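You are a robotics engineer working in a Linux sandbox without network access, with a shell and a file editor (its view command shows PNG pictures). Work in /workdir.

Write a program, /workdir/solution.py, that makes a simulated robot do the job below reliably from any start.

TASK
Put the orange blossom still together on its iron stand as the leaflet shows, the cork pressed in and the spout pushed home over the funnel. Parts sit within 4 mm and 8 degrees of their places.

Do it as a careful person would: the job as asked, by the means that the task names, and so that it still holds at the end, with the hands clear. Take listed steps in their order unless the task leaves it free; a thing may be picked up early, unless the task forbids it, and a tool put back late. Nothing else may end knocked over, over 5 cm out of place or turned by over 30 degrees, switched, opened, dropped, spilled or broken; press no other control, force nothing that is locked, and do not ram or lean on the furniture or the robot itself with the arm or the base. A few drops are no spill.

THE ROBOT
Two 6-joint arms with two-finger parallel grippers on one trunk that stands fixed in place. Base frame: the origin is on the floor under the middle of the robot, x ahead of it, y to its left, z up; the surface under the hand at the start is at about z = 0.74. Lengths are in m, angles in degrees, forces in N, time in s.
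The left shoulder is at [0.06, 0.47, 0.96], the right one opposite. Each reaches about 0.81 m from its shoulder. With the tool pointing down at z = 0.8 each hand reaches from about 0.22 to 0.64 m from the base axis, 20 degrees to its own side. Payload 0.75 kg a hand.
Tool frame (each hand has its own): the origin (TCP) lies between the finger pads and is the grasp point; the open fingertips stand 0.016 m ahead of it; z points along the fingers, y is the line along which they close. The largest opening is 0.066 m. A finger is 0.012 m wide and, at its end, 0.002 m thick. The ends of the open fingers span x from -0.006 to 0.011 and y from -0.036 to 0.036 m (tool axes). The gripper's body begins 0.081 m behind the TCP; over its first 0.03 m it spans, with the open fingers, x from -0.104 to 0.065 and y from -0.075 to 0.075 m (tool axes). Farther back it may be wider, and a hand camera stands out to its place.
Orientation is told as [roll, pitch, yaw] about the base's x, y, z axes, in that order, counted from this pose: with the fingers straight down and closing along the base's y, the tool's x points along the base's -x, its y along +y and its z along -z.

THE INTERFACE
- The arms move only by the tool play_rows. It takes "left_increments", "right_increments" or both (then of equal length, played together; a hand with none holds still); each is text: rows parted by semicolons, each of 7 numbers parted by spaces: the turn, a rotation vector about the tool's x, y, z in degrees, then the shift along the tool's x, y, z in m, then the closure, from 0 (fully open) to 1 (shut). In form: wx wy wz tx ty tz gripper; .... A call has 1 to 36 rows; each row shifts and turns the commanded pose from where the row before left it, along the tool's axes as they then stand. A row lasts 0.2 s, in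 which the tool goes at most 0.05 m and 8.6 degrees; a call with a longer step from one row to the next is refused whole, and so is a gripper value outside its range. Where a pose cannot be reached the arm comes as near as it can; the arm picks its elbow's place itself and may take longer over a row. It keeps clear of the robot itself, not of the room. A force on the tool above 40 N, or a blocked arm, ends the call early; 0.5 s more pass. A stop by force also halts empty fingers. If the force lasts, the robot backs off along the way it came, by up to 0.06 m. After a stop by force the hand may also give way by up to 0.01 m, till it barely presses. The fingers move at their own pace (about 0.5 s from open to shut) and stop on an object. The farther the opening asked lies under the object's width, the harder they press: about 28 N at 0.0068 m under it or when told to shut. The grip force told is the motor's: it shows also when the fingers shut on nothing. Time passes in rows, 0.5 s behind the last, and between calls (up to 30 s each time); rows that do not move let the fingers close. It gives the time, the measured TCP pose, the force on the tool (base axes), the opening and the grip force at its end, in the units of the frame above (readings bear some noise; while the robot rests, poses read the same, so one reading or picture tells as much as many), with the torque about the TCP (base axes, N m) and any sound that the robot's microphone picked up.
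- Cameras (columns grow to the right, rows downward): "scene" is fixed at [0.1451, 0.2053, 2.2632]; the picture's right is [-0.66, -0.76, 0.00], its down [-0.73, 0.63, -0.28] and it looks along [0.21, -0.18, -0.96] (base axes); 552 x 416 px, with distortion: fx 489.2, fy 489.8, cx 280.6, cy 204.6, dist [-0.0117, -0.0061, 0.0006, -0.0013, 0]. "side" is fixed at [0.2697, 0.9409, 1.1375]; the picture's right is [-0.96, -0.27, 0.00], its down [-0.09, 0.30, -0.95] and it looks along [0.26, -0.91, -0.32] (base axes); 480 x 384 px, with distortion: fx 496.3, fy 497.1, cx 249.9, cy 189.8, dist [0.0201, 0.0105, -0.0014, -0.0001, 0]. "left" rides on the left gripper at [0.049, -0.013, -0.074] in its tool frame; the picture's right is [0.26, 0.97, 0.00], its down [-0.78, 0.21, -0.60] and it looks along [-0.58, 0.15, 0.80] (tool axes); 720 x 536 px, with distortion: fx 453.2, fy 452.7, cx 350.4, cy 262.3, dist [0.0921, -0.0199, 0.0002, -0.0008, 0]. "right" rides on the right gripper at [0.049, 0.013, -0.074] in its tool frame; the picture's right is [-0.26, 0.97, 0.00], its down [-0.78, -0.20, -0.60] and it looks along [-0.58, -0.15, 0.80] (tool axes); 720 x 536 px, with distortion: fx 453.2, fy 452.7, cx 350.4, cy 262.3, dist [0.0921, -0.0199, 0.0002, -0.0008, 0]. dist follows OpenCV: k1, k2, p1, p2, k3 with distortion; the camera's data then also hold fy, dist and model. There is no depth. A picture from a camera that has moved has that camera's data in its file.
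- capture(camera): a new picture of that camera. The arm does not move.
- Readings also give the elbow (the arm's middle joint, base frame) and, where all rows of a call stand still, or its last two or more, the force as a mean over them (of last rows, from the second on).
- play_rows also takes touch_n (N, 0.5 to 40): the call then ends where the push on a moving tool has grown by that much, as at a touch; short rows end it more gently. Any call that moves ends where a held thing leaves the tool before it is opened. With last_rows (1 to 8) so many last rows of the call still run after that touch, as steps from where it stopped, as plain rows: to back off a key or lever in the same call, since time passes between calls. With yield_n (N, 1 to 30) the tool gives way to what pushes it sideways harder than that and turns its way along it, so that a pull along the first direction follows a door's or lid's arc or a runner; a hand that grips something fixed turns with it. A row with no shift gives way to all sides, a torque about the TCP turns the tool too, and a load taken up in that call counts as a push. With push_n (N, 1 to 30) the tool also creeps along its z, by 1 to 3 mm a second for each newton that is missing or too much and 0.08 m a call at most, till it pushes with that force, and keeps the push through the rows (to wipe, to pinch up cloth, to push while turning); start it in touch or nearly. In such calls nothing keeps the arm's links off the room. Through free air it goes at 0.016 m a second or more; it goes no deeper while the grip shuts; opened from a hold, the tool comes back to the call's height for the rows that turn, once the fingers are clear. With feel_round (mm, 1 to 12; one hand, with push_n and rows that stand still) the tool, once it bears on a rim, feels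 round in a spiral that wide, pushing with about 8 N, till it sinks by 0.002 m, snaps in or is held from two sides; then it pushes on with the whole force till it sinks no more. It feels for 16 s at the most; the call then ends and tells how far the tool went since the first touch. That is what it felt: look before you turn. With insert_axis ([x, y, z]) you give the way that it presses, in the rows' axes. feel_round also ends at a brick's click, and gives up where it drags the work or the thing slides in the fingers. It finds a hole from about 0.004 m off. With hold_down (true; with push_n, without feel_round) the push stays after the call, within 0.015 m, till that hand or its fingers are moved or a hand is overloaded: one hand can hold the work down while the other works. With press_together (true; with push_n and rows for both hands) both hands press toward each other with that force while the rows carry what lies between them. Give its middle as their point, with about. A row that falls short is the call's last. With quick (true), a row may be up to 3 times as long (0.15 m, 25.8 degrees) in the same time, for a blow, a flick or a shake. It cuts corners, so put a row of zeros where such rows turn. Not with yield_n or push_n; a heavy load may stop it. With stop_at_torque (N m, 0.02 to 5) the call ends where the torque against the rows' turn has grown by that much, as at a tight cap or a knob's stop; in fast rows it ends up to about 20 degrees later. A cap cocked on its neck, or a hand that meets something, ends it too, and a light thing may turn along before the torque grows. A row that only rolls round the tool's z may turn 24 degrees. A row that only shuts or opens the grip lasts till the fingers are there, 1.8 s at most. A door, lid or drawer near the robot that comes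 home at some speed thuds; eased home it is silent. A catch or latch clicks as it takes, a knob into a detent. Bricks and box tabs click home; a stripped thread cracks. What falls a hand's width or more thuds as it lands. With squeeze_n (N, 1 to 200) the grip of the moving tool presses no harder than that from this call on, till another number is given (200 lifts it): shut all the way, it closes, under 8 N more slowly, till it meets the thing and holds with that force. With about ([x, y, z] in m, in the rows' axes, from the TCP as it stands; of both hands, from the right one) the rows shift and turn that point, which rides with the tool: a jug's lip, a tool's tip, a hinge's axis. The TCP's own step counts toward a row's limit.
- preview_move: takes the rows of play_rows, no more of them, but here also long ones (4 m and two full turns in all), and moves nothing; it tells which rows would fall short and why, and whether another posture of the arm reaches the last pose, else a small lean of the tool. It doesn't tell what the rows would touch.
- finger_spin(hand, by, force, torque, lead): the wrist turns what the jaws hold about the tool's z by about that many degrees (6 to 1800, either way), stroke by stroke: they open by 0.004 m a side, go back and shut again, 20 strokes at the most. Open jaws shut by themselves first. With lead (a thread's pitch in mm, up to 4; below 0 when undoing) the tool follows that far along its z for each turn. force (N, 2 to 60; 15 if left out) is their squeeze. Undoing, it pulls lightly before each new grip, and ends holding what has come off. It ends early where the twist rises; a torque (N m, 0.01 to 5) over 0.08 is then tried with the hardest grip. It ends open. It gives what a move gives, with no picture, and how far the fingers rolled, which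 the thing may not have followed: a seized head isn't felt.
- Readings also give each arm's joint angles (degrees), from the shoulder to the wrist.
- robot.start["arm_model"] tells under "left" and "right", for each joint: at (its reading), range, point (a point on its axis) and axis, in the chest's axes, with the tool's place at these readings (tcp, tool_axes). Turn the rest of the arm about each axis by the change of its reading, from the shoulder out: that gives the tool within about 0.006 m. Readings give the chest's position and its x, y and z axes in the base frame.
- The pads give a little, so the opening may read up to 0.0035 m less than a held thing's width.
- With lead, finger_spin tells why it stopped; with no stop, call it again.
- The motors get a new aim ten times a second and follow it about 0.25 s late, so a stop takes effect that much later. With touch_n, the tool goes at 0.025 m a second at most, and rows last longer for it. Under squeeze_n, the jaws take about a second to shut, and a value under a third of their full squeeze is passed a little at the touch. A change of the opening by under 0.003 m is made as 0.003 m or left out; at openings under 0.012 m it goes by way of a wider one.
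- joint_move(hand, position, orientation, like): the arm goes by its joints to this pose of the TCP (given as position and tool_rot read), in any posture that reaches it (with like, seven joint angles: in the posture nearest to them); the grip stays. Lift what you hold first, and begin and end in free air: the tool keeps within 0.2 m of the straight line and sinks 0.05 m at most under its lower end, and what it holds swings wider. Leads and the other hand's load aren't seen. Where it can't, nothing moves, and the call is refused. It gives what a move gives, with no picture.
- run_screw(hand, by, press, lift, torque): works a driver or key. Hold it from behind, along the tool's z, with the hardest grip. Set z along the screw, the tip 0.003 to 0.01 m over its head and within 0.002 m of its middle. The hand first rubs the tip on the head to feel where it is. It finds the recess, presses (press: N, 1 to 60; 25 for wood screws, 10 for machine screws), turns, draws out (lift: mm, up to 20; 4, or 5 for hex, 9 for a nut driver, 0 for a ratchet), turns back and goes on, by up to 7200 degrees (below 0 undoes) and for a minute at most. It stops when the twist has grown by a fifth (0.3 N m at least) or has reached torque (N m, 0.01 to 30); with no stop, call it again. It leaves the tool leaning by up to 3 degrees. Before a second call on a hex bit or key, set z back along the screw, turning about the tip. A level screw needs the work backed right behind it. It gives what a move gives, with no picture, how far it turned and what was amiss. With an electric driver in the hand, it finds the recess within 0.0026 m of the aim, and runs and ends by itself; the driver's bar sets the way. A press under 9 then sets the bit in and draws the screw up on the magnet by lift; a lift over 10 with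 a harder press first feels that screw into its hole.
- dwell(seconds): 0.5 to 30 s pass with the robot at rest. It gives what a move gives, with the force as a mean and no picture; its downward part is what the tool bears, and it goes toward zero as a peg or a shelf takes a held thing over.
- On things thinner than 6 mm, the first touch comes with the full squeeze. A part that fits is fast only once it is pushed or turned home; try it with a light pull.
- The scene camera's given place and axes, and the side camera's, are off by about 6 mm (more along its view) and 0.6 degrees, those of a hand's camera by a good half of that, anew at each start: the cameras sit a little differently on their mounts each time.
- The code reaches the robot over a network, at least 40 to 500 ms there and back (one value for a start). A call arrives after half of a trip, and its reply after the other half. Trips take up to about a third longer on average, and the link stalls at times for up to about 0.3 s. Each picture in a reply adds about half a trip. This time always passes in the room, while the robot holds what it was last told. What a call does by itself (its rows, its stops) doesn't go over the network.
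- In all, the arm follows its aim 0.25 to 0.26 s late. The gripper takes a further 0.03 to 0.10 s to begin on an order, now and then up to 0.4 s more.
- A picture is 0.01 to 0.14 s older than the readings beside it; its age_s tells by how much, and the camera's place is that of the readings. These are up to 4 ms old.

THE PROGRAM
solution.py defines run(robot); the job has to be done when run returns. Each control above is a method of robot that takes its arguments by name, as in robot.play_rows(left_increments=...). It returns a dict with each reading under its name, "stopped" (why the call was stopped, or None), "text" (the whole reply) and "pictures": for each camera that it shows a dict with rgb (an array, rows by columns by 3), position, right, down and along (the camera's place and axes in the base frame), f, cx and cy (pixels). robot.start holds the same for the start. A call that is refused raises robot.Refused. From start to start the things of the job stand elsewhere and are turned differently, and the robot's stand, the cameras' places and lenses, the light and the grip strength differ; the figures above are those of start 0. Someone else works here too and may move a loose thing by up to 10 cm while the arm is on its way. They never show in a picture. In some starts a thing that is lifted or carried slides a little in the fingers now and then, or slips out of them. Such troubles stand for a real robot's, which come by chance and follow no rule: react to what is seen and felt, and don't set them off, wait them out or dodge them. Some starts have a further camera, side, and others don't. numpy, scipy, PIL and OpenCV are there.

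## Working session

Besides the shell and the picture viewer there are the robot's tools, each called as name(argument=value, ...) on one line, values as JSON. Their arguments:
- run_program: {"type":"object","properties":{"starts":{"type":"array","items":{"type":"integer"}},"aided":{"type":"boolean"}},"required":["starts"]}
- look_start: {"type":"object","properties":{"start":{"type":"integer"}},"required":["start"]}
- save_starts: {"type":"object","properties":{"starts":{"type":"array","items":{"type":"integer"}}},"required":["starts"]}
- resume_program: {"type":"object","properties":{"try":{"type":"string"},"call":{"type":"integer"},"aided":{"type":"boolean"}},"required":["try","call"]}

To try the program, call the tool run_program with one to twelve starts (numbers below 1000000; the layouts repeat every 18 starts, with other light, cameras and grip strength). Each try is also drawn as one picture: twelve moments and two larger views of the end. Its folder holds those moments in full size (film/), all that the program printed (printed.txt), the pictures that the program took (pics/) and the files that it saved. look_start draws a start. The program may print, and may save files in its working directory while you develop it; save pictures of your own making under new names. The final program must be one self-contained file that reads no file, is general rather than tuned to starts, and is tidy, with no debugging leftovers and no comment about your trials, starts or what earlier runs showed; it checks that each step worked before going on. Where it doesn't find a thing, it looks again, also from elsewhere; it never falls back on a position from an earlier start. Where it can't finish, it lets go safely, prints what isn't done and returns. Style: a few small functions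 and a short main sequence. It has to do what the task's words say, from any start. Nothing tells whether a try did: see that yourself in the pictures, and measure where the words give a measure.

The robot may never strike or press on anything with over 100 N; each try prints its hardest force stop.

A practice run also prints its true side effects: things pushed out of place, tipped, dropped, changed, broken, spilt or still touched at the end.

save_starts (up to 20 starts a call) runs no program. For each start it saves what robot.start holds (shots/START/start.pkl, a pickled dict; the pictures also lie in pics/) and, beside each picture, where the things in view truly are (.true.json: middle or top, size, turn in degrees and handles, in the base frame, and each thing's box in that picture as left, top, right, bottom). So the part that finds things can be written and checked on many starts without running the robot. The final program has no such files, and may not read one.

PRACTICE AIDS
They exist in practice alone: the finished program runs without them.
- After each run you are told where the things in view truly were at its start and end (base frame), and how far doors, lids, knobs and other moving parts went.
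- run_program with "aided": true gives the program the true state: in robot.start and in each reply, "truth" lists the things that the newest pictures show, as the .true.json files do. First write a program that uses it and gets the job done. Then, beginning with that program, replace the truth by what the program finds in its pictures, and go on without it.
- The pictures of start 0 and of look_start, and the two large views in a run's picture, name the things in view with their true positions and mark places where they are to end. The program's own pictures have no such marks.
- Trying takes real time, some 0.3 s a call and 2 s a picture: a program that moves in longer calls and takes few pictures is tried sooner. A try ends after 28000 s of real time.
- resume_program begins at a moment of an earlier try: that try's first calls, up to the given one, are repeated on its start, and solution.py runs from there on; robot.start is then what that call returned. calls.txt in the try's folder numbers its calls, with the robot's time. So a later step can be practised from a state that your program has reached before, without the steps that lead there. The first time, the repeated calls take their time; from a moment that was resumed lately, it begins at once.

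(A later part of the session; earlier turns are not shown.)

```bash
cd /workdir && cat dev/models0.py dev/calib.py dev/xlib.py dev/vis.py; cat d/par.json
```

```text
import json,os
def rounded(corners, radius, n=4):
    pts=[]; c=np.array(corners,float)
    for i in range(len(c)):
        a=heading(c[i]-c[i-1])-90; b=heading(c[(i+1)%len(c)]-c[i])-90; b=a+(b-a)%360
        pts+=[c[i]+radius*level(t)[:2] for t in np.linspace(a,b,n+1)]
    return np.array(pts)
PAR0=dict(
 stand=dict(xb=-58,xs=92,Rb=54,rb=50.5,Rs=33,rs=30,h=5,H=17,x0=-130,x1=130,w0=43,w1=22,cr=20,cr1=20,ch=2),
 boiler=dict(rf=46,zf=15,r1=58,z1=25,r2=67,z2=39,r3=70.5,z3=54,r4=67.5,z4=68,r5=60,z5=82,rn=56.5,zn=91,ri=53,H=100,zb=98.5),
 pan=dict(r0=49,r1=52,z1=5,z2=12,r3=64,z3=15,z4=60,R=73,z5=64,H=73,rl=71.5,rl2=70,zl=69,ri=61.5,zi=15,rh=48,zb=41),
 sieve=dict(R=55.5,h=3,rs=6,zs=17,rk=10,H=31),
 ring=dict(R=68,r=59.5,H=10),
 cooler=dict(r0=54,r1=58,z1=5,z2=12,R=69,z3=17,z4=21,rw=66.5,ri=63,H=105,zb=46,zt=103.5,sz=27,sr=5,sl=106,cx=85,cz=45,cH=78,cR=11,cr=7.5,cl=63,pr=5,br=10,bl=72),
 lid=dict(r0=61,z1=6,R=68,z2=9,r3=45,z3=17,r4=20,z4=22,rs=5.5,z5=24,zs=37,rk=10,H=50),
 bottle=dict(R=27,z1=62,r2=22,z2=75,rn=11.5,z3=84,H=104,ri=8),
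 funnel=dict(r0=5,r1=6.5,z1=5,z2=17,R=25.5,z3=38,H=46,ri=24,zi=39,rh=4.5,zh=18),
 cork=dict(r0=5.5,r1=7,z1=5,z2=12,R=11,H=27),
 spout=dict(R=8.5,ri=5.5,L=38,L2=43,r=5,xe=81,br=12,ze=-28,ro=0),
 finger=dict(xa=0.5,xb=10,zt=15,t0=1.5,xc=-30,xd=27,t1=36,y0=0,y1=7),
 sblock=dict(w=22,H=18,r=7.5), fblock=dict(w=25,H=22,r=7.5))
PAR={n:dict(p) for n,p in PAR0.items()}
if os.path.exists('/workdir/d/par.json'):
    for n,p in json.load(open('/workdir/d/par.json')).items(): PAR[n].update({k:v for k,v in p.items() if k in PAR[n]})
def build(name,p):
    g=type('P',(),p)
    if name=='stand':
        seat=lambda R,r,x: lathe([(R+.5,g.h),(R,g.h),(R,g.H),(r,g.H),(r-g.ch,g.H-5),(r-g.ch,g.h),(r-g.ch-.5,g.h)],IRON,(x,0,0))
        a=rounded([(g.x0+g.cr,-g.w0),(g.x1-g.cr,-g.w1),(g.x1-g.cr,g.w1),(g.x0+g.cr,g.w0)],g.cr)
        return Shape(prism(a,0,g.h,IRON),seat(g.Rb,g.rb,g.xb),seat(g.Rs,g.rs,g.xs))
    if name=='boiler': return Shape(lathe([(0,0),(g.rf,0),(g.rf,g.zf),(g.r1,g.z1),(g.r2,g.z2),(g.r3,g.z3),(g.r4,g.z4),(g.r5,g.z5),(g.rn,g.zn),(g.rn,g.H),(g.ri,g.H),(g.ri,g.zn)],COPPER))
    if name=='pan': return Shape(lathe([(g.rh+.1,0),(g.r0,0),(g.r1,g.z1),(g.r1,g.z2),(g.r3,g.z2),(g.r3,g.z4),(g.R,g.z5),(g.R,g.H),(g.rl,g.H),(g.rl2,g.zl),(g.ri,g.zl),(g.ri,g.zi),(g.rh,g.zi),(g.rh,0),(g.rh+.1,0)],COPPER),band(g.r3,g.zb,2.5))
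    knob=lambda z0,s: [lathe([(g.rs,z0),(g.rs,g.zs)],s),lathe([(0,g.zs),(g.rk,g.zs),(g.rk,g.H-1.5),(g.rk-1.5,g.H),(0,g.H)],BRASS)]
    if name=='sieve': return Shape(lathe([(0,0),(g.R,0),(g.R,g.h),(0,g.h)],TIN),*knob(g.h,BRASS))
    if name=='ring': return Shape(lathe([(g.r+1,0),(g.R,0),(g.R,g.H),(g.r,g.H),(g.r,0),(g.r+1,0)],CORK))
    if name=='cooler': return Shape(lathe([(0,0),(g.r0,0),(g.r1,g.z1),(g.r1,g.z2),(g.R,g.z2),(g.R,g.z3),(g.rw,g.z4),(g.rw,g.H),(g.ri,g.H),(g.ri,30)],COPPER),band(g.rw,g.zb,2),
        lathe([(g.br,64),(g.br,g.bl),(g.sr,g.bl),(g.sr,g.sl-2),(g.sr-1,g.sl),(0,g.sl)],BRASS,(0,0,g.sz),(1,0,0)),
        *pipe([(-65,0,g.cz),(-g.cx+6,0,g.cz),(-g.cx+1.8,0,g.cz+1.8),(-g.cx,0,g.cz+6),(-g.cx,0,g.cl-4)],g.pr,BRASS),
        lathe([(g.pr,g.cl-5),(g.cR,g.cl),(g.cR,g.cH),(g.cr,g.cH),(g.cr,g.cl),(0,g.cl)],BRASS,(-g.cx,0,0)))
    if name=='lid': return Shape(lathe([(0,0),(g.r0,0),(g.r0,g.z1),(g.R,g.z1),(g.R,g.z2),(g.r3,g.z3),(g.r4,g.z4),(0,g.z5)],COPPER),*knob(g.z5-1,COPPER))
    if name=='bottle': return Shape(lathe([(0,0),(g.R,0),(g.R,g.z1),(g.r2,g.z2),(g.rn,g.z3),(g.rn,g.H),(g.ri,g.H),(g.ri,g.z3)],GLASS))
    if name=='funnel': return Shape(lathe([(0,0),(g.r0,0),(g.r1,g.z1),(g.r1,g.z2),(g.R,g.z3),(g.R,g.H),(g.ri,g.H),(g.ri,g.zi),(g.rh,g.zh),(g.rh,1)],TIN))
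    if name=='cork': return Shape(lathe([(0,0),(g.r0,0),(g.r1,g.z1),(g.r1,g.z2),(g.R,g.z2),(g.R,g.H),(0,g.H)],CORK))
    if name=='spout':
        arc=[(g.xe-g.br+g.br*np.sin(t),0,-g.br+g.br*np.cos(t)) for t in np.linspace(0,np.pi/2,5)]
        return Shape(lathe([(0,30),(g.ri,30),(g.ri,0),(g.R,0),(g.R,g.L),(g.r,g.L2)],BRASS,axis=(1,0,0)),*pipe([(g.L2,0,0),*arc],g.r,COPPER),
            lathe([(g.r,g.br),(g.r,-g.ze),(0,-g.ze)],COPPER,(g.xe,0,0),(0,0,-1)))
    if name in('finger','finger2'):
        s=1 if name=='finger' else -1
        box=lambda a,b,y,t,z: np.array([(a,s*y,z),(b,s*y,z),(b,s*t,z),(a,s*t,z)])[::s]/1000
        return Shape(Prism(box(g.xc,g.xd,g.y1,g.t1,-65),box(g.xa,g.xb,g.y0,g.t0,g.zt),HAND))
    if 'block' in name: return Shape(prism([(-g.w,-g.w),(g.w,-g.w),(g.w,g.w),(-g.w,g.w)],0,g.H,WOOD),lathe([(g.r+.1,g.H),(g.r+.1,g.H+.1),(g.r,g.H+.1),(g.r,g.H)],WOOD))
NAMES={'iron stand':'stand','copper boiler':'boiler','blossom pan':'pan','sieve disc':'sieve','cork ring':'ring','copper cooler':'cooler','copper lid':'lid','blossom water bottle':'bottle','tin funnel':'funnel','spout pipe':'spout','cork stopper':'cork','stopper block':'sblock','funnel block':'fblock'}
def true_pose(name,t):
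    c=np.array(t['centre']); Y=turn(2,t['yaw'])
    if name=='spout': return pose(c)@Y@turn(0,90)@pose((-0.043,0,0.010))
    if name=='cork': return pose((c[0],c[1],0.767))@turn(0,180)
    if name=='funnel' and t['tilt']>30: return None
    return pose((c[0],c[1],t['foot_top_z'][0]))@Y@pose((-0.005 if name=='cooler' else 0,0,0))
def toolpose(r,n): return pose(r[n+'_position'],Rotation.from_euler('xyz',r[n+'_tool_rot'],degrees=True).as_matrix()@np.diag([-1.,1,-1]))
def fingers(SH,T,gap): return [Body(SH['finger'],T@pose((0,gap/2,0))),Body(SH['finger2'],T@pose((0,-gap/2,0)))]
def shapes(P=None):
    P=P or PAR; S={n:build(n,p) for n,p in P.items()}; S['finger2']=build('finger2',P['finger']); return S
from scipy.spatial import cKDTree
def swing(view,shift,at_px):
    a,b=view.rays(np.array([at_px,at_px+shift]))
    view.at=nudged(view.at,np.r_[0,0,0,np.cross(b,a)])
def shape_jac(E,names,PERT,keys):
    """d(pixel normal)/d(param) for edges E whose bodies are called names"""
    v=E.view; px,nrm=E.pixels(); J=np.zeros((len(px),len(keys)))
    for i,(b,n) in enumerate(zip(E.bodies,names)):
        m=np.flatnonzero(E.owner==i)
        if not len(m): continue
        eye=apply(inv(b.at),v.at[:3,3]); L=E.local[m]
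        f=lambda a: np.c_[a[:,:3],0.003*a[:,6:9]]
        for j,(pn,k) in enumerate(keys):
            if pn!=n.rstrip('2'): continue
            o=[]
            for S in PERT[n,k]:
                e=S.edges(eye,1); d,idx=cKDTree(f(e)).query(f(L)); q=e[idx]
                p=q[:,:3]+q[:,3:6]*((L[:,:3]-q[:,:3])*q[:,3:6]).sum(1)[:,None]
                o.append(np.where(d<0.0012,((v.project(apply(b.at,p))-px[m])*nrm[m]).sum(1),np.nan))
            a=(o[1]-o[0])/0.4; a=np.where(np.isnan(a),np.where(np.isnan(o[1]),np.nan_to_num(-o[0]/0.2),o[1]/0.2),a)
            J[m,j]=a
    return J
def calibrate(items,keys,sig,widths,only=None,verbose=True):
    """items: list of dict(sights=[(view,{name:body},others)], priors={obj:(pose,spread)})"""
    for width in widths:
        SH=shapes(); PERT={}
        for n,k in keys:
            for nn in ([n,'finger2'] if n=='finger' else [n]):
                PERT[nn,k]=[build(nn,{**PAR[n],k:PAR[n][k]+d}) for d in(-.2,.2)]
        H=np.diag([sig(n,k)**-2. for n,k in keys]); g=H@np.array([PAR0[n][k]-PAR[n][k] for n,k in keys]); tr=[]
        for it in items:
            for v,B,O in it['sights']:
                for n,b in B.items(): b.shape=SH[n]
            pri=it['priors']; free=list(pri)
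            refine([(v,list(B.values()),O) for v,B,O in it['sights']],pri,(width,))
            firm=np.concatenate([pri[x][1]**-2. for x in free]); A=np.diag(firm); a=firm*np.concatenate([change(x.at,pri[x][0]) for x in free]); Bm=np.zeros((len(firm),len(keys)))
            for v,B,O in it['sights']:
                E=Edges(v,list(B.values()),O)
                if only: E.keep(only(E))
                if not len(E.local): continue
                gaps,trust=E.pulls(*E.search(int(2*width+1)),width); tr.append(trust.mean())
                pick=np.array([[getattr(p,'key',p) is x for x in free] for p in (v,*E.bodies)],float)
                J=E.slopes()@np.kron(pick,np.eye(6)); S=shape_jac(E,list(B),PERT,keys); w=trust/(width+.5)**2
                A+=(J.T*w)@J; a+=(J.T*w)@gaps; Bm+=(J.T*w)@S; H+=(S.T*w)@S; g+=(S.T*w)@gaps
            Ai=np.linalg.inv(A); H-=Bm.T@Ai@Bm; g-=Bm.T@Ai@a; it['back']=(Ai@a,Ai@Bm)
        d=np.linalg.solve(H,g)*1.3; d=np.clip(d,-2,2)
        for (n,k),x in zip(keys,d): PAR[n][k]=round(PAR[n][k]+x,2)
        for it in items:
            for x,s in zip(it['priors'],(it['back'][0]-it['back'][1]@d).reshape(-1,6)): x.at=nudged(x.at,s)
        print('width',width,'trust %.3f'%np.mean(tr),'step %.2f'%abs(d).max(),flush=True)
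    sd=np.sqrt(np.diag(np.linalg.inv(H)))
    if verbose:
        for n in dict.fromkeys(n for n,k in keys): print(n,' '.join('%s=%.1f%s'%(k,PAR[n][k],'?' if s>0.5 else '') for (m,k),s in zip(keys,sd) if m==n))
    json.dump(PAR,open('/workdir/d/par.json','w'))
def mount(n):
    s=-1 if n=='left' else 1
    return frame((-0.5774,-s*0.1528,0.802),(-s*0.2563,0.9666,0),(0.0487,s*0.013,-0.0737))
import pickle
def toolpose(r,n): return pose(r[n+'_position'],Rotation.from_euler('xyz',r[n+'_tool_rot'],degrees=True).as_matrix()@np.diag([-1.,1,-1]))
class A:
    def __init__(s,robot,n): s.r=robot; s.n=n; s.side=1 if n=='left' else -1; s.cmd=toolpose(robot.start,n); s.g=0
    def play(s,poses,**k):
        rows=[]
        for T in poses:
            D=inv(s.cmd)@T; s.cmd=T
            rows.append(' '.join('%.6f'%v for v in [*Rotation.from_matrix(D[:3,:3]).as_rotvec(degrees=True),*D[:3,3],s.g]))
        for i in range(0,len(rows),36): d=s.r.play_rows(**{s.n+'_increments':'; '.join(rows[i:i+36])},**k)
        s.d=d; return d
    def go(s,T,v=0.04,**k):
        c=change(s.cmd,T); n=int(max(1,np.ceil(norm(c[:3])/v),np.ceil(np.degrees(norm(c[3:]))/8)))
        return s.play(between(s.cmd,T,np.arange(1,n+1)/n),**k)
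def mount(n):
    s=-1 if n=='left' else 1
    return frame((-0.5774,-s*0.1528,0.802),(-s*0.2563,0.9666,0),(0.0487,s*0.013,-0.0737))
def aim(n,target,dist,R,uv=(350,200)):
    C=R@mount(n); ray=unit([(uv[0]-350.4)/453,(uv[1]-262.3)/453,1]); return shifted(R,np.array(target)-C[:3,3]-C[:3,:3]@ray*dist)
import pickle,json,glob,time
for f in ('src/a_head.py','src/b_shape.py','src/d_view.py','dev/models0.py'): exec(open('/workdir/'+f).read())
def draw(view,edges=None,trust=None,scale=1,rot=True,base=None):
    im=np.clip(255*(view.rgb/255)**0.7,0,255).astype(np.uint8)[:,:,::-1].copy()
    if scale!=1: im=cv2.resize(im,None,fx=scale,fy=scale,interpolation=cv2.INTER_CUBIC)
    if edges is not None:
        px=edges.pixels()[0]
        for i,p in enumerate(px):
            c=(0,255,0) if trust is None or trust[i]>0.4 else (255,0,255)
            cv2.circle(im,tuple(np.round(((p+.5)*scale-.5)*16).astype(int)),10,c,-1,cv2.LINE_AA,4)
    return im[::-1,::-1].copy() if rot else im
def sheet(fn,ims,cols):
    H=max(i.shape[0] for i in ims); W=max(i.shape[1] for i in ims)
    ims=[cv2.copyMakeBorder(i,0,H-i.shape[0],0,W-i.shape[1],0) for i in ims]
    while len(ims)%cols: ims.append(np.zeros_like(ims[0]))
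    cv2.imwrite(fn,np.vstack([np.hstack(ims[r:r+cols]) for r in range(0,len(ims),cols)]))

def crop(view,edges,size=480,pad=15,rot=True,dots=True,gamma=0.7,px=None):
    P=edges.pixels()[0] if px is None else px
    c=(P.min(0)+P.max(0))/2; h=(P.max(0)-P.min(0)).max()/2+pad; s=size/(2*h)
    M=np.array([[s,0,size/2-s*c[0]],[0,s,size/2-s*c[1]]])
    im=np.clip(255*(view.rgb/255)**gamma,0,255).astype(np.uint8)[:,:,::-1]
    im=cv2.warpAffine(im,M,(size,size),flags=cv2.INTER_CUBIC)
    if dots:
        for p in edges.pixels()[0]:
            cv2.circle(im,tuple(np.round((M@[*p,1])*16).astype(int)),12,(0,255,0),-1,cv2.LINE_AA,4)
    return im[::-1,::-1].copy() if rot else im
def label(im,t):
    cv2.putText(im,t,(3,14),0,0.5,(0,255,255),1); return im
{"stand": {"xb": -59.99, "xs": 90.05, "Rb": 56.14, "rb": 53.1, "Rs": 33.5, "rs": 31, "h": 4.38, "H": 16.79, "x0": -129.97, "x1": 130.0, "w0": 33.91, "w1": 17.46, "cr": 29.51, "cr1": 20.0, "ch": 2.2}, "boiler": {"rf": 47.88, "zf": 13.95, "r1": 58.44, "z1": 25.01, "r2": 68.45, "z2": 39.46, "r3": 70.49, "z3": 54.8, "r4": 65.33, "z4": 71.48, "r5": 56.35, "z5": 83.57, "rn": 56.1, "zn": 90.06, "ri": 52.92, "H": 99.99, "zb": 98.5}, "pan": {"r0": 50.29, "r1": 53.44, "z1": 4.24, "z2": 17.69, "r3": 64.68, "z3": 15.0, "z4": 64.38, "R": 72.72, "z5": 65.06, "H": 73.04, "rl": 72, "rl2": 70.25, "zl": 68.96, "ri": 60.98, "zi": 15.92, "rh": 48.23, "zb": 45.89}, "sieve": {"R": 55.4, "h": 3.43, "rs": 6.98, "zs": 16.7, "rk": 10.79, "H": 30.92}, "ring": {"R": 67.96, "r": 60.18, "H": 9.86}, "cooler": {"r0": 57.13, "r1": 58.32, "z1": 5.58, "z2": 16.86, "R": 68.86, "z3": 21.45, "z4": 24.1, "rw": 66.13, "ri": 62.91, "H": 105.0, "zb": 50.11, "zt": 103.5, "sz": 31.85, "sr": 4.74, "sl": 105.97, "cx": 86.16, "cz": 46.94, "cH": 80.04, "cR": 10.42, "cr": 7.31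, "cl": 65.12, "pr": 5.91, "br": 8.76, "bl": 69.97}, "lid": {"r0": 58.83, "z1": 7.11, "R": 67.99, "z2": 8.84, "r3": 46.06, "z3": 17.39, "r4": 19.96, "z4": 21.94, "rs": 7.08, "z5": 24.0, "zs": 35.61, "rk": 10.52, "H": 49.98}, "bottle": {"R": 26.81, "z1": 59.84, "r2": 21.84, "z2": 73.65, "rn": 11.41, "z3": 83.57, "H": 103.99, "ri": 7.82}, "funnel": {"r0": 5.58, "r1": 7.02, "z1": 4.09, "z2": 12.72, "R": 25.51, "z3": 35.66, "H": 45.99, "ri": 24.2, "zi": 37, "rh": 4.84, "zh": 19.68}, "cork": {"r0": 5.82, "r1": 7.03, "z1": 3.51, "z2": 11.38, "R": 10.97, "H": 26.96}, "spout": {"R": 8.53, "ri": 6.5, "L": 36.57, "L2": 42.95, "r": 5.04, "xe": 79.67, "br": 14.32, "ze": -27.04, "ro": 0.0}, "finger": {"xa": -1.17, "xb": 8.91, "zt": 16.11, "t0": 1.53, "xc": -30.27, "xd": 24.97, "t1": 37.75, "y0": -0.03, "y1": 8.04}, "sblock": {"w": 21.93, "H": 17.95, "r": 7.93}, "fblock": {"w": 24.96, "H": 21.89, "r": 7.94}}
```

View /workdir/start0/pics/000_scene.png

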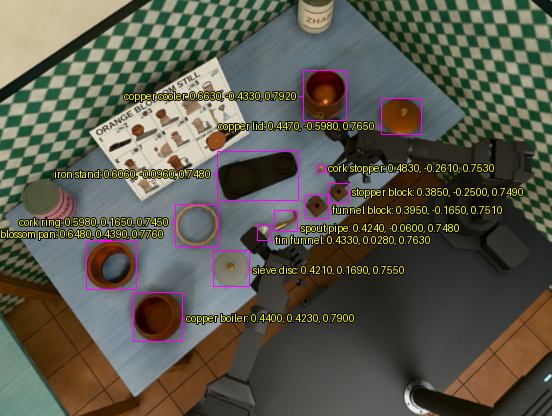

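View /workdir/start0/pics/000_side.png

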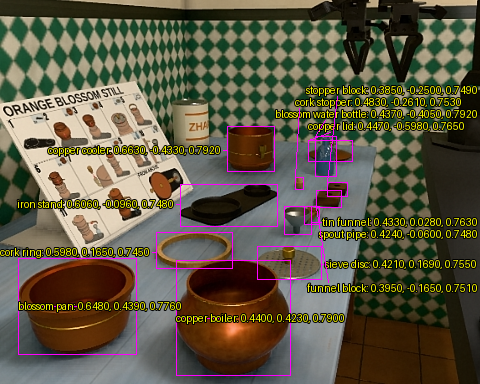

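```bash
cd /workdir && ls runs runs/011* shots/0 shots/0/pics && cat shots/0/pics/000_scene.true.json | head -80; cat dump.py; cat dev/x1.py; cat dev/x2.py; ls v
```

```text
runs:
002_start1
003_start8
004_start8
005_start8
006_start8
007_start26
007_start8
008_start10
008_start14
008_start5
008_start9
009_start13
009_start6
010_start1
010_start4
011_start1

runs/011_start1:
calls.txt
film
film.png
log.pkl
pics
printed.txt
solution.py

shots/0:
pics
start.pkl

shots/0/pics:
000_left.json
000_left.png
000_left.true.json
000_right.json
000_right.png
000_right.true.json
000_scene.json
000_scene.png
000_scene.true.json
000_side.json
000_side.png
000_side.true.json
{"time_s": 0.0, "things": [{"name": "iron stand", "centre": [0.606, -0.096, 0.748], "size": [0.26, 0.127, 0.017], "yaw": -112.0, "tilt": 0, "foot_top_z": [0.74, 0.757], "box": [217, 151, 298, 200]}, {"name": "copper boiler", "centre": [0.44, 0.423, 0.79], "size": [0.141, 0.134, 0.1], "yaw": -140.0, "tilt": 0, "foot_top_z": [0.74, 0.84], "handles": [[0.398, 0.388, 0.834], [0.481, 0.459, 0.834]], "box": [133, 292, 182, 341]}, {"name": "blossom pan", "centre": [0.648, 0.439, 0.776], "size": [0.146, 0.146, 0.073], "yaw": 84.0, "tilt": 0, "foot_top_z": [0.74, 0.813], "handles": [[0.656, 0.504, 0.806], [0.641, 0.373, 0.806]], "box": [86, 241, 136, 289]}, {"name": "sieve disc", "centre": [0.421, 0.169, 0.755], "size": [0.111, 0.111, 0.031], "yaw": -87.0, "tilt": 0, "foot_top_z": [0.74, 0.771], "handles": [[0.421, 0.169, 0.764]], "box": [213, 250, 249, 286]}, {"name": "cork ring", "centre": [0.598, 0.165, 0.745], "size": [0.136, 0.136, 0.01], "yaw": -86.0, "tilt": 0, "foot_top_z": [0.74, 0.75], "handles": [[0.602, 0.102, 0.746], [0.593, 0.229, 0.746]], "box": [175, 204, 218, 246]}, {"name": "copper cooler", "centre": [0.663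, -0.433, 0.792], "size": [0.202, 0.138, 0.105], "yaw": -52.0, "tilt": 0, "foot_top_z": [0.74, 0.845], "handles": [[0.609, -0.469, 0.838], [0.711, -0.389, 0.838]], "box": [303, 70, 346, 120]}, {"name": "copper lid", "centre": [0.447, -0.598, 0.765], "size": [0.136, 0.136, 0.05], "yaw": -80.0, "tilt": 0, "foot_top_z": [0.74, 0.79], "handles": [[0.447, -0.598, 0.783]], "box": [381, 98, 421, 134]}, {"name": "blossom water bottle", "centre": [0.437, -0.405, 0.792], "size": [0.054, 0.054, 0.104], "yaw": -40.0, "tilt": 0, "foot_top_z": [0.74, 0.844]}, {"name": "tin funnel", "centre": [0.433, 0.028, 0.763], "size": [0.052, 0.049, 0.046], "yaw": -2.0, "tilt": 0, "foot_top_z": [0.74, 0.786], "box": [257, 225, 271, 240]}, {"name": "spout pipe", "centre": [0.424, -0.06, 0.748], "size": [0.086, 0.017, 0.037], "yaw": -104.0, "tilt": 90, "foot_top_z": [0.736, 0.76], "box": [274, 210, 297, 231]}, {"name": "cork stopper", "centre": [0.483, -0.261, 0.753], "size": [0.022, 0.022, 0.027], "yaw": 39.0, "tilt": 180, "foot_top_z": [0.74, 0.767], "box": [317, 165, 324, 172]}, {"name": "stopper block", "centre": [0.385, -0.25, 0.749], "size": [0.044, 0.044, 0.018], "yaw": -90.0, "tilt": 0, "foot_top_z": [0.74, 0.758], "box": [329, 183, 348, 202]}, {"name": "funnel block", "centre": [0.395, -0.165, 0.751], "size": [0.05, 0.05, 0.022], "yaw": -90.0, "tilt": 0, "foot_top_z": [0.74, 0.762], "box": [305, 195, 328, 218]}]}import pickle,cv2,glob,os
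os.makedirs('d',exist_ok=True)
DB={}
for r in ['005_start8','008_start5','008_start9','008_start10','008_start14','009_start6','009_start13']:
    log=pickle.load(open(f'runs/{r}/log.pkl','rb')); st=int(r.split('start')[1])
    for i,(n,name,d,c) in enumerate(log):
        key=f's{st}_{i:02d}_{name}'
        cv2.imwrite(f'd/{key}.png',c['pictures'][n]['rgb'][:,:,::-1])
        DB[key]=dict(start=st,cam=n,pic=c['pictures'][n],truth=c['truth'],read=None if d is None else {k:v for k,v in d.items() if k not in('truth','pictures')})
pickle.dump(DB,open('d/db.pkl','wb')); print([k for k in DB if k[:3] in('s6_','s13')])
import pickle
def toolpose(r,n): return pose(r[n+'_position'],Rotation.from_euler('xyz',r[n+'_tool_rot'],degrees=True).as_matrix()@np.diag([-1.,1,-1]))
class A:
    def __init__(s,robot,n): s.r=robot; s.n=n; s.side=1 if n=='left' else -1; s.cmd=toolpose(robot.start,n); s.g=0
    def play(s,poses,**k):
        rows=[]
        for T in poses:
            D=inv(s.cmd)@T; s.cmd=T
            rows.append(' '.join('%.6f'%v for v in [*Rotation.from_matrix(D[:3,:3]).as_rotvec(degrees=True),*D[:3,3],s.g]))
        for i in range(0,len(rows),36): d=s.r.play_rows(**{s.n+'_increments':'; '.join(rows[i:i+36])},**k)
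        s.d=d; return d
    def go(s,T,v=0.04,**k):
        c=change(s.cmd,T); n=int(max(1,np.ceil(norm(c[:3])/v),np.ceil(np.degrees(norm(c[3:]))/8)))
        return s.play(between(s.cmd,T,np.arange(1,n+1)/n),**k)
def run(robot):
    L,R=A(robot,'left'),A(robot,'right'); log=[]; pics=[]
    R.go(pose((0.3,-0.5,1.08))@pointing(0,0))
    for T in (pose((0.5,0.05,0.93))@pointing(-45,40),pose((0.42,0.45,0.95))@pointing(0,10),pose((0.5,0.1,0.97))@pointing(0,90,90)):
        L.go(T); q0=joints_for(1,T)
        for u in [0,.3,.6,.9,1.2,1.5,2,2.5,3,2.7,2.4,2.1,1.8,1.5,1.2,.9,.6,.3,0,-.5,-1,-1.5,-2,-3,-2.5,-2,-1.5,-1,-.5,0,.5,1,-2,2,2,2]:
            q=q0+u*np.array([1,-1,1,1,1,1]); d=L.go(links(1,q)[6]); log.append((q,{k:v for k,v in d.items() if k.startswith('left') or k in('clock','stopped')}))
        L.go(T)
    # the left gripper as the right camera sees it
    R.go(pose((0.40,-0.17,1.0))@pointing(60,60))
    for T,g in ((pose((0.5,0.08,0.97))@pointing(-30,40),0),(pose((0.5,0.08,0.97))@pointing(-30,40),0.9),(pose((0.5,0.08,0.97))@pointing(-30,40,90),0),(pose((0.48,0.06,1.0))@pointing(-90,75),0),(pose((0.48,0.08,0.97))@pointing(-30,30,-90),0.9)):
        L.g=g; L.go(T); d=L.go(T); pics.append((d,robot.capture(camera='right')))
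    pickle.dump((log,pics,robot.start),open('log.pkl','wb'))

P=np.array([0.44,0.08,1.04])
TR=aim('right',P,0.33,pointing(75,50))
TS=[(pose(P)@R@pose((0,0,0.09)),g) for R,g in ((pointing(-15,30),0),(pointing(-15,30),0.9),(pointing(-15,30,-90),0),(pointing(-15,30,90),0.9),(pointing(-100,85),0),(pointing(-15,80),0))]
def run(robot):
    L,R=A(robot,'left'),A(robot,'right'); pics=[]
    R.go(pose((0.3,-0.4,1.08))@pointing(0,0)); R.go(TR)
    for T,g in TS:
        L.g=g; L.go(T); d=L.go(T); pics.append((d,robot.capture(camera='right')))
    pickle.dump((0,pics,robot.start),open('log.pkl','wb'))
a.png
b.png
c.png
d.png
e.png
o.png
o1.png
```

```bash
cd /workdir && python3 -c "
import cv2,numpy as np
ims=[np.hstack([cv2.imread(f'shots/{s}/pics/000_{n}.png')[::-1,::-1] for n in('left','right')]) for s in (0,5)]
cv2.imwrite('v/a.png',np.vstack(ims))
"; python3 - <<'E'
import json,pickle
for s in range(18):
    t=json.load(open(f'/workdir/shots/{s}/pics/000_scene.true.json'))['things']
    d=pickle.load(open(f'/workdir/shots/{s}/start.pkl','rb'))
    T={x['name']:x for x in t}
    f=lambda n: '%.2f,%.2f,%d'%(T[n]['centre'][0],T[n]['centre'][1],T[n]['yaw']) if n in T else '-'
    print(s,'stand',f('iron stand'),'cool',f('copper cooler'),'cork',f('cork stopper'),T.get('cork stopper',{}).get('tilt'),'spout',f('spout pipe'),'L',d['left_position'],'R',d['right_position'])
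print(d['arm_model']['left'] if 0 else [ (j['range']) for j in d['arm_model']['left']['joints']] if 'joints' in d['arm_model']['left'] else d['arm_model']['left'])
E
```

```text
0 stand 0.61,-0.10,-112 cool 0.66,-0.43,-52 cork 0.48,-0.26,39 180 spout 0.42,-0.06,-104 L [0.2731, 0.0997, 1.066] R [0.3532, -0.2246, 1.0486]
1 stand 0.63,-0.07,-92 cool 0.79,-0.43,14 cork 0.59,-0.26,144 180 spout 0.49,-0.07,-112 L [0.2812, 0.0702, 1.057] R [0.3064, -0.1776, 1.0696]
2 stand 0.58,-0.19,76 cool 0.65,-0.56,166 cork 0.38,-0.17,-41 180 spout 0.41,-0.05,-120 L [0.2818, 0.0709, 1.0732] R [0.372, -0.3171, 1.0012]
3 stand 0.60,-0.08,166 cool 0.77,-0.41,-13 cork 0.52,-0.37,-9 180 spout 0.39,-0.06,-95 L [0.3465, 0.0723, 0.9856] R [0.3109, -0.1695, 1.0785]
4 stand 0.59,-0.07,33 cool 0.64,-0.36,-98 cork 0.44,-0.38,44 180 spout 0.41,-0.04,-86 L [0.3513, 0.0453, 1.0212] R [0.3572, -0.2177, 1.0391]
5 stand 0.51,-0.06,-56 cool 0.63,-0.31,-4 cork 0.29,-0.32,-123 180 spout 0.31,0.09,-94 L [0.3313, 0.1257, 0.9939] R [0.4014, -0.2494, 1.004]
6 stand 0.59,-0.03,40 cool 0.62,-0.30,89 cork 0.34,-0.01,-170 180 spout 0.40,0.08,-98 L [0.3225, 0.1468, 1.0102] R [0.3213, -0.1502, 1.0588]
7 stand 0.54,0.02,53 cool 0.71,-0.26,173 cork 0.42,-0.17,37 180 spout 0.33,0.12,-71 L [0.3777, 0.1799, 0.9783] R [0.3359, -0.1109, 0.993]
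8 stand 0.62,-0.06,101 cool 0.66,-0.34,170 cork 0.36,-0.26,-86 180 spout 0.41,0.08,-76 L [0.3367, 0.1097, 1.0404] R [0.356, -0.2196, 1.0529]
9 stand 0.54,0.06,-95 cool 0.57,-0.36,87 cork 0.39,-0.04,104 180 spout 0.39,0.10,-70 L [0.3221, 0.1474, 1.035] R [0.2734, -0.6272, 0.9674]
10 stand 0.52,-0.00,-1 cool 0.64,-0.33,85 cork 0.32,-0.18,5 180 spout 0.34,0.09,-79 L [0.3635, 0.2067, 1.0463] R [0.3335, -0.1186, 0.9908]
11 stand 0.58,0.02,123 cool 0.67,-0.34,71 cork 0.32,-0.06,155 180 spout 0.40,0.03,-91 L [0.4106, 0.2399, 1.0002] R [0.2839, -0.0581, 1.0347]
12 stand 0.57,-0.16,-84 cool 0.64,-0.53,59 cork 0.45,-0.01,85 180 spout 0.33,-0.04,-82 L [0.3451, 0.0782, 0.9918] R [0.4103, -0.3248, 0.9731]
13 stand 0.56,0.09,76 cool 0.63,-0.34,118 cork 0.53,-0.08,137 180 spout 0.34,0.10,-112 L [0.3728, 0.1903, 0.9882] R [0.3431, -0.0873, 1.015]
14 stand 0.62,-0.12,-64 cool 0.61,-0.44,-86 cork 0.45,0.05,-16 180 spout 0.38,-0.08,-110 L [0.341, 0.0945, 0.9745] R [0.4029, -0.2298, 1.0072]
15 stand 0.57,-0.06,93 cool 0.67,-0.41,-3 cork 0.28,-0.22,-100 180 spout 0.35,-0.01,-73 L [0.3422, 0.0907, 0.9926] R [0.3932, -0.2507, 1.0077]
16 stand 0.54,-0.09,-12 cool 0.61,-0.51,-74 cork 0.36,-0.38,158 180 spout 0.32,-0.09,-58 L [0.3448, 0.0813, 1.0374] R [0.3859, -0.2987, 1.0053]
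17 stand 0.50,-0.02,-93 cool 0.62,-0.40,169 cork 0.34,-0.32,179 180 spout 0.33,-0.03,-82 L [0.3302, 0.1289, 1.0144] R [0.4212, -0.2706, 1.0085]
{'at': [51.65, 15.62, 0.0, 77.98, -0.01, 87.12, 51.53], 'range': [[-175.0, 175.0], [-104.0, 70.0], [0.0, 0.0], [2.0, 178.0], [-175.0, 175.0], [-105.0, 126.0], [-175.0, 175.0]], 'point': [[0.06, 0.47, -0.048], [0.06, 0.47, 0.0], [0.06, 0.47, 0.0], [0.1457, 0.3617, 0.2729], [0.2696, 0.2052, 0.2604], [0.3315, 0.1269, 0.2541], [0.3307, 0.1279, 0.1493]], 'axis': [[0.0, 0.0, -1.0], [0.7842, 0.6205, 0.0], [0.0, 0.0, 0.0], [0.7842, 0.6205, 0.0], [-0.6193, 0.7827, 0.0627], [0.7842, 0.6205, 0.0001], [0.0077, -0.0099, 0.9999]], 'slides': [False, False, False, False, False, False, False], 'tcp': [0.33, 0.1289, 0.0544], 'tool_axes': [[-1.0, 0.0013, 0.0069], [0.0013, 1.0, 0.0099], [-0.0069, 0.0099, -0.9999]]}
```

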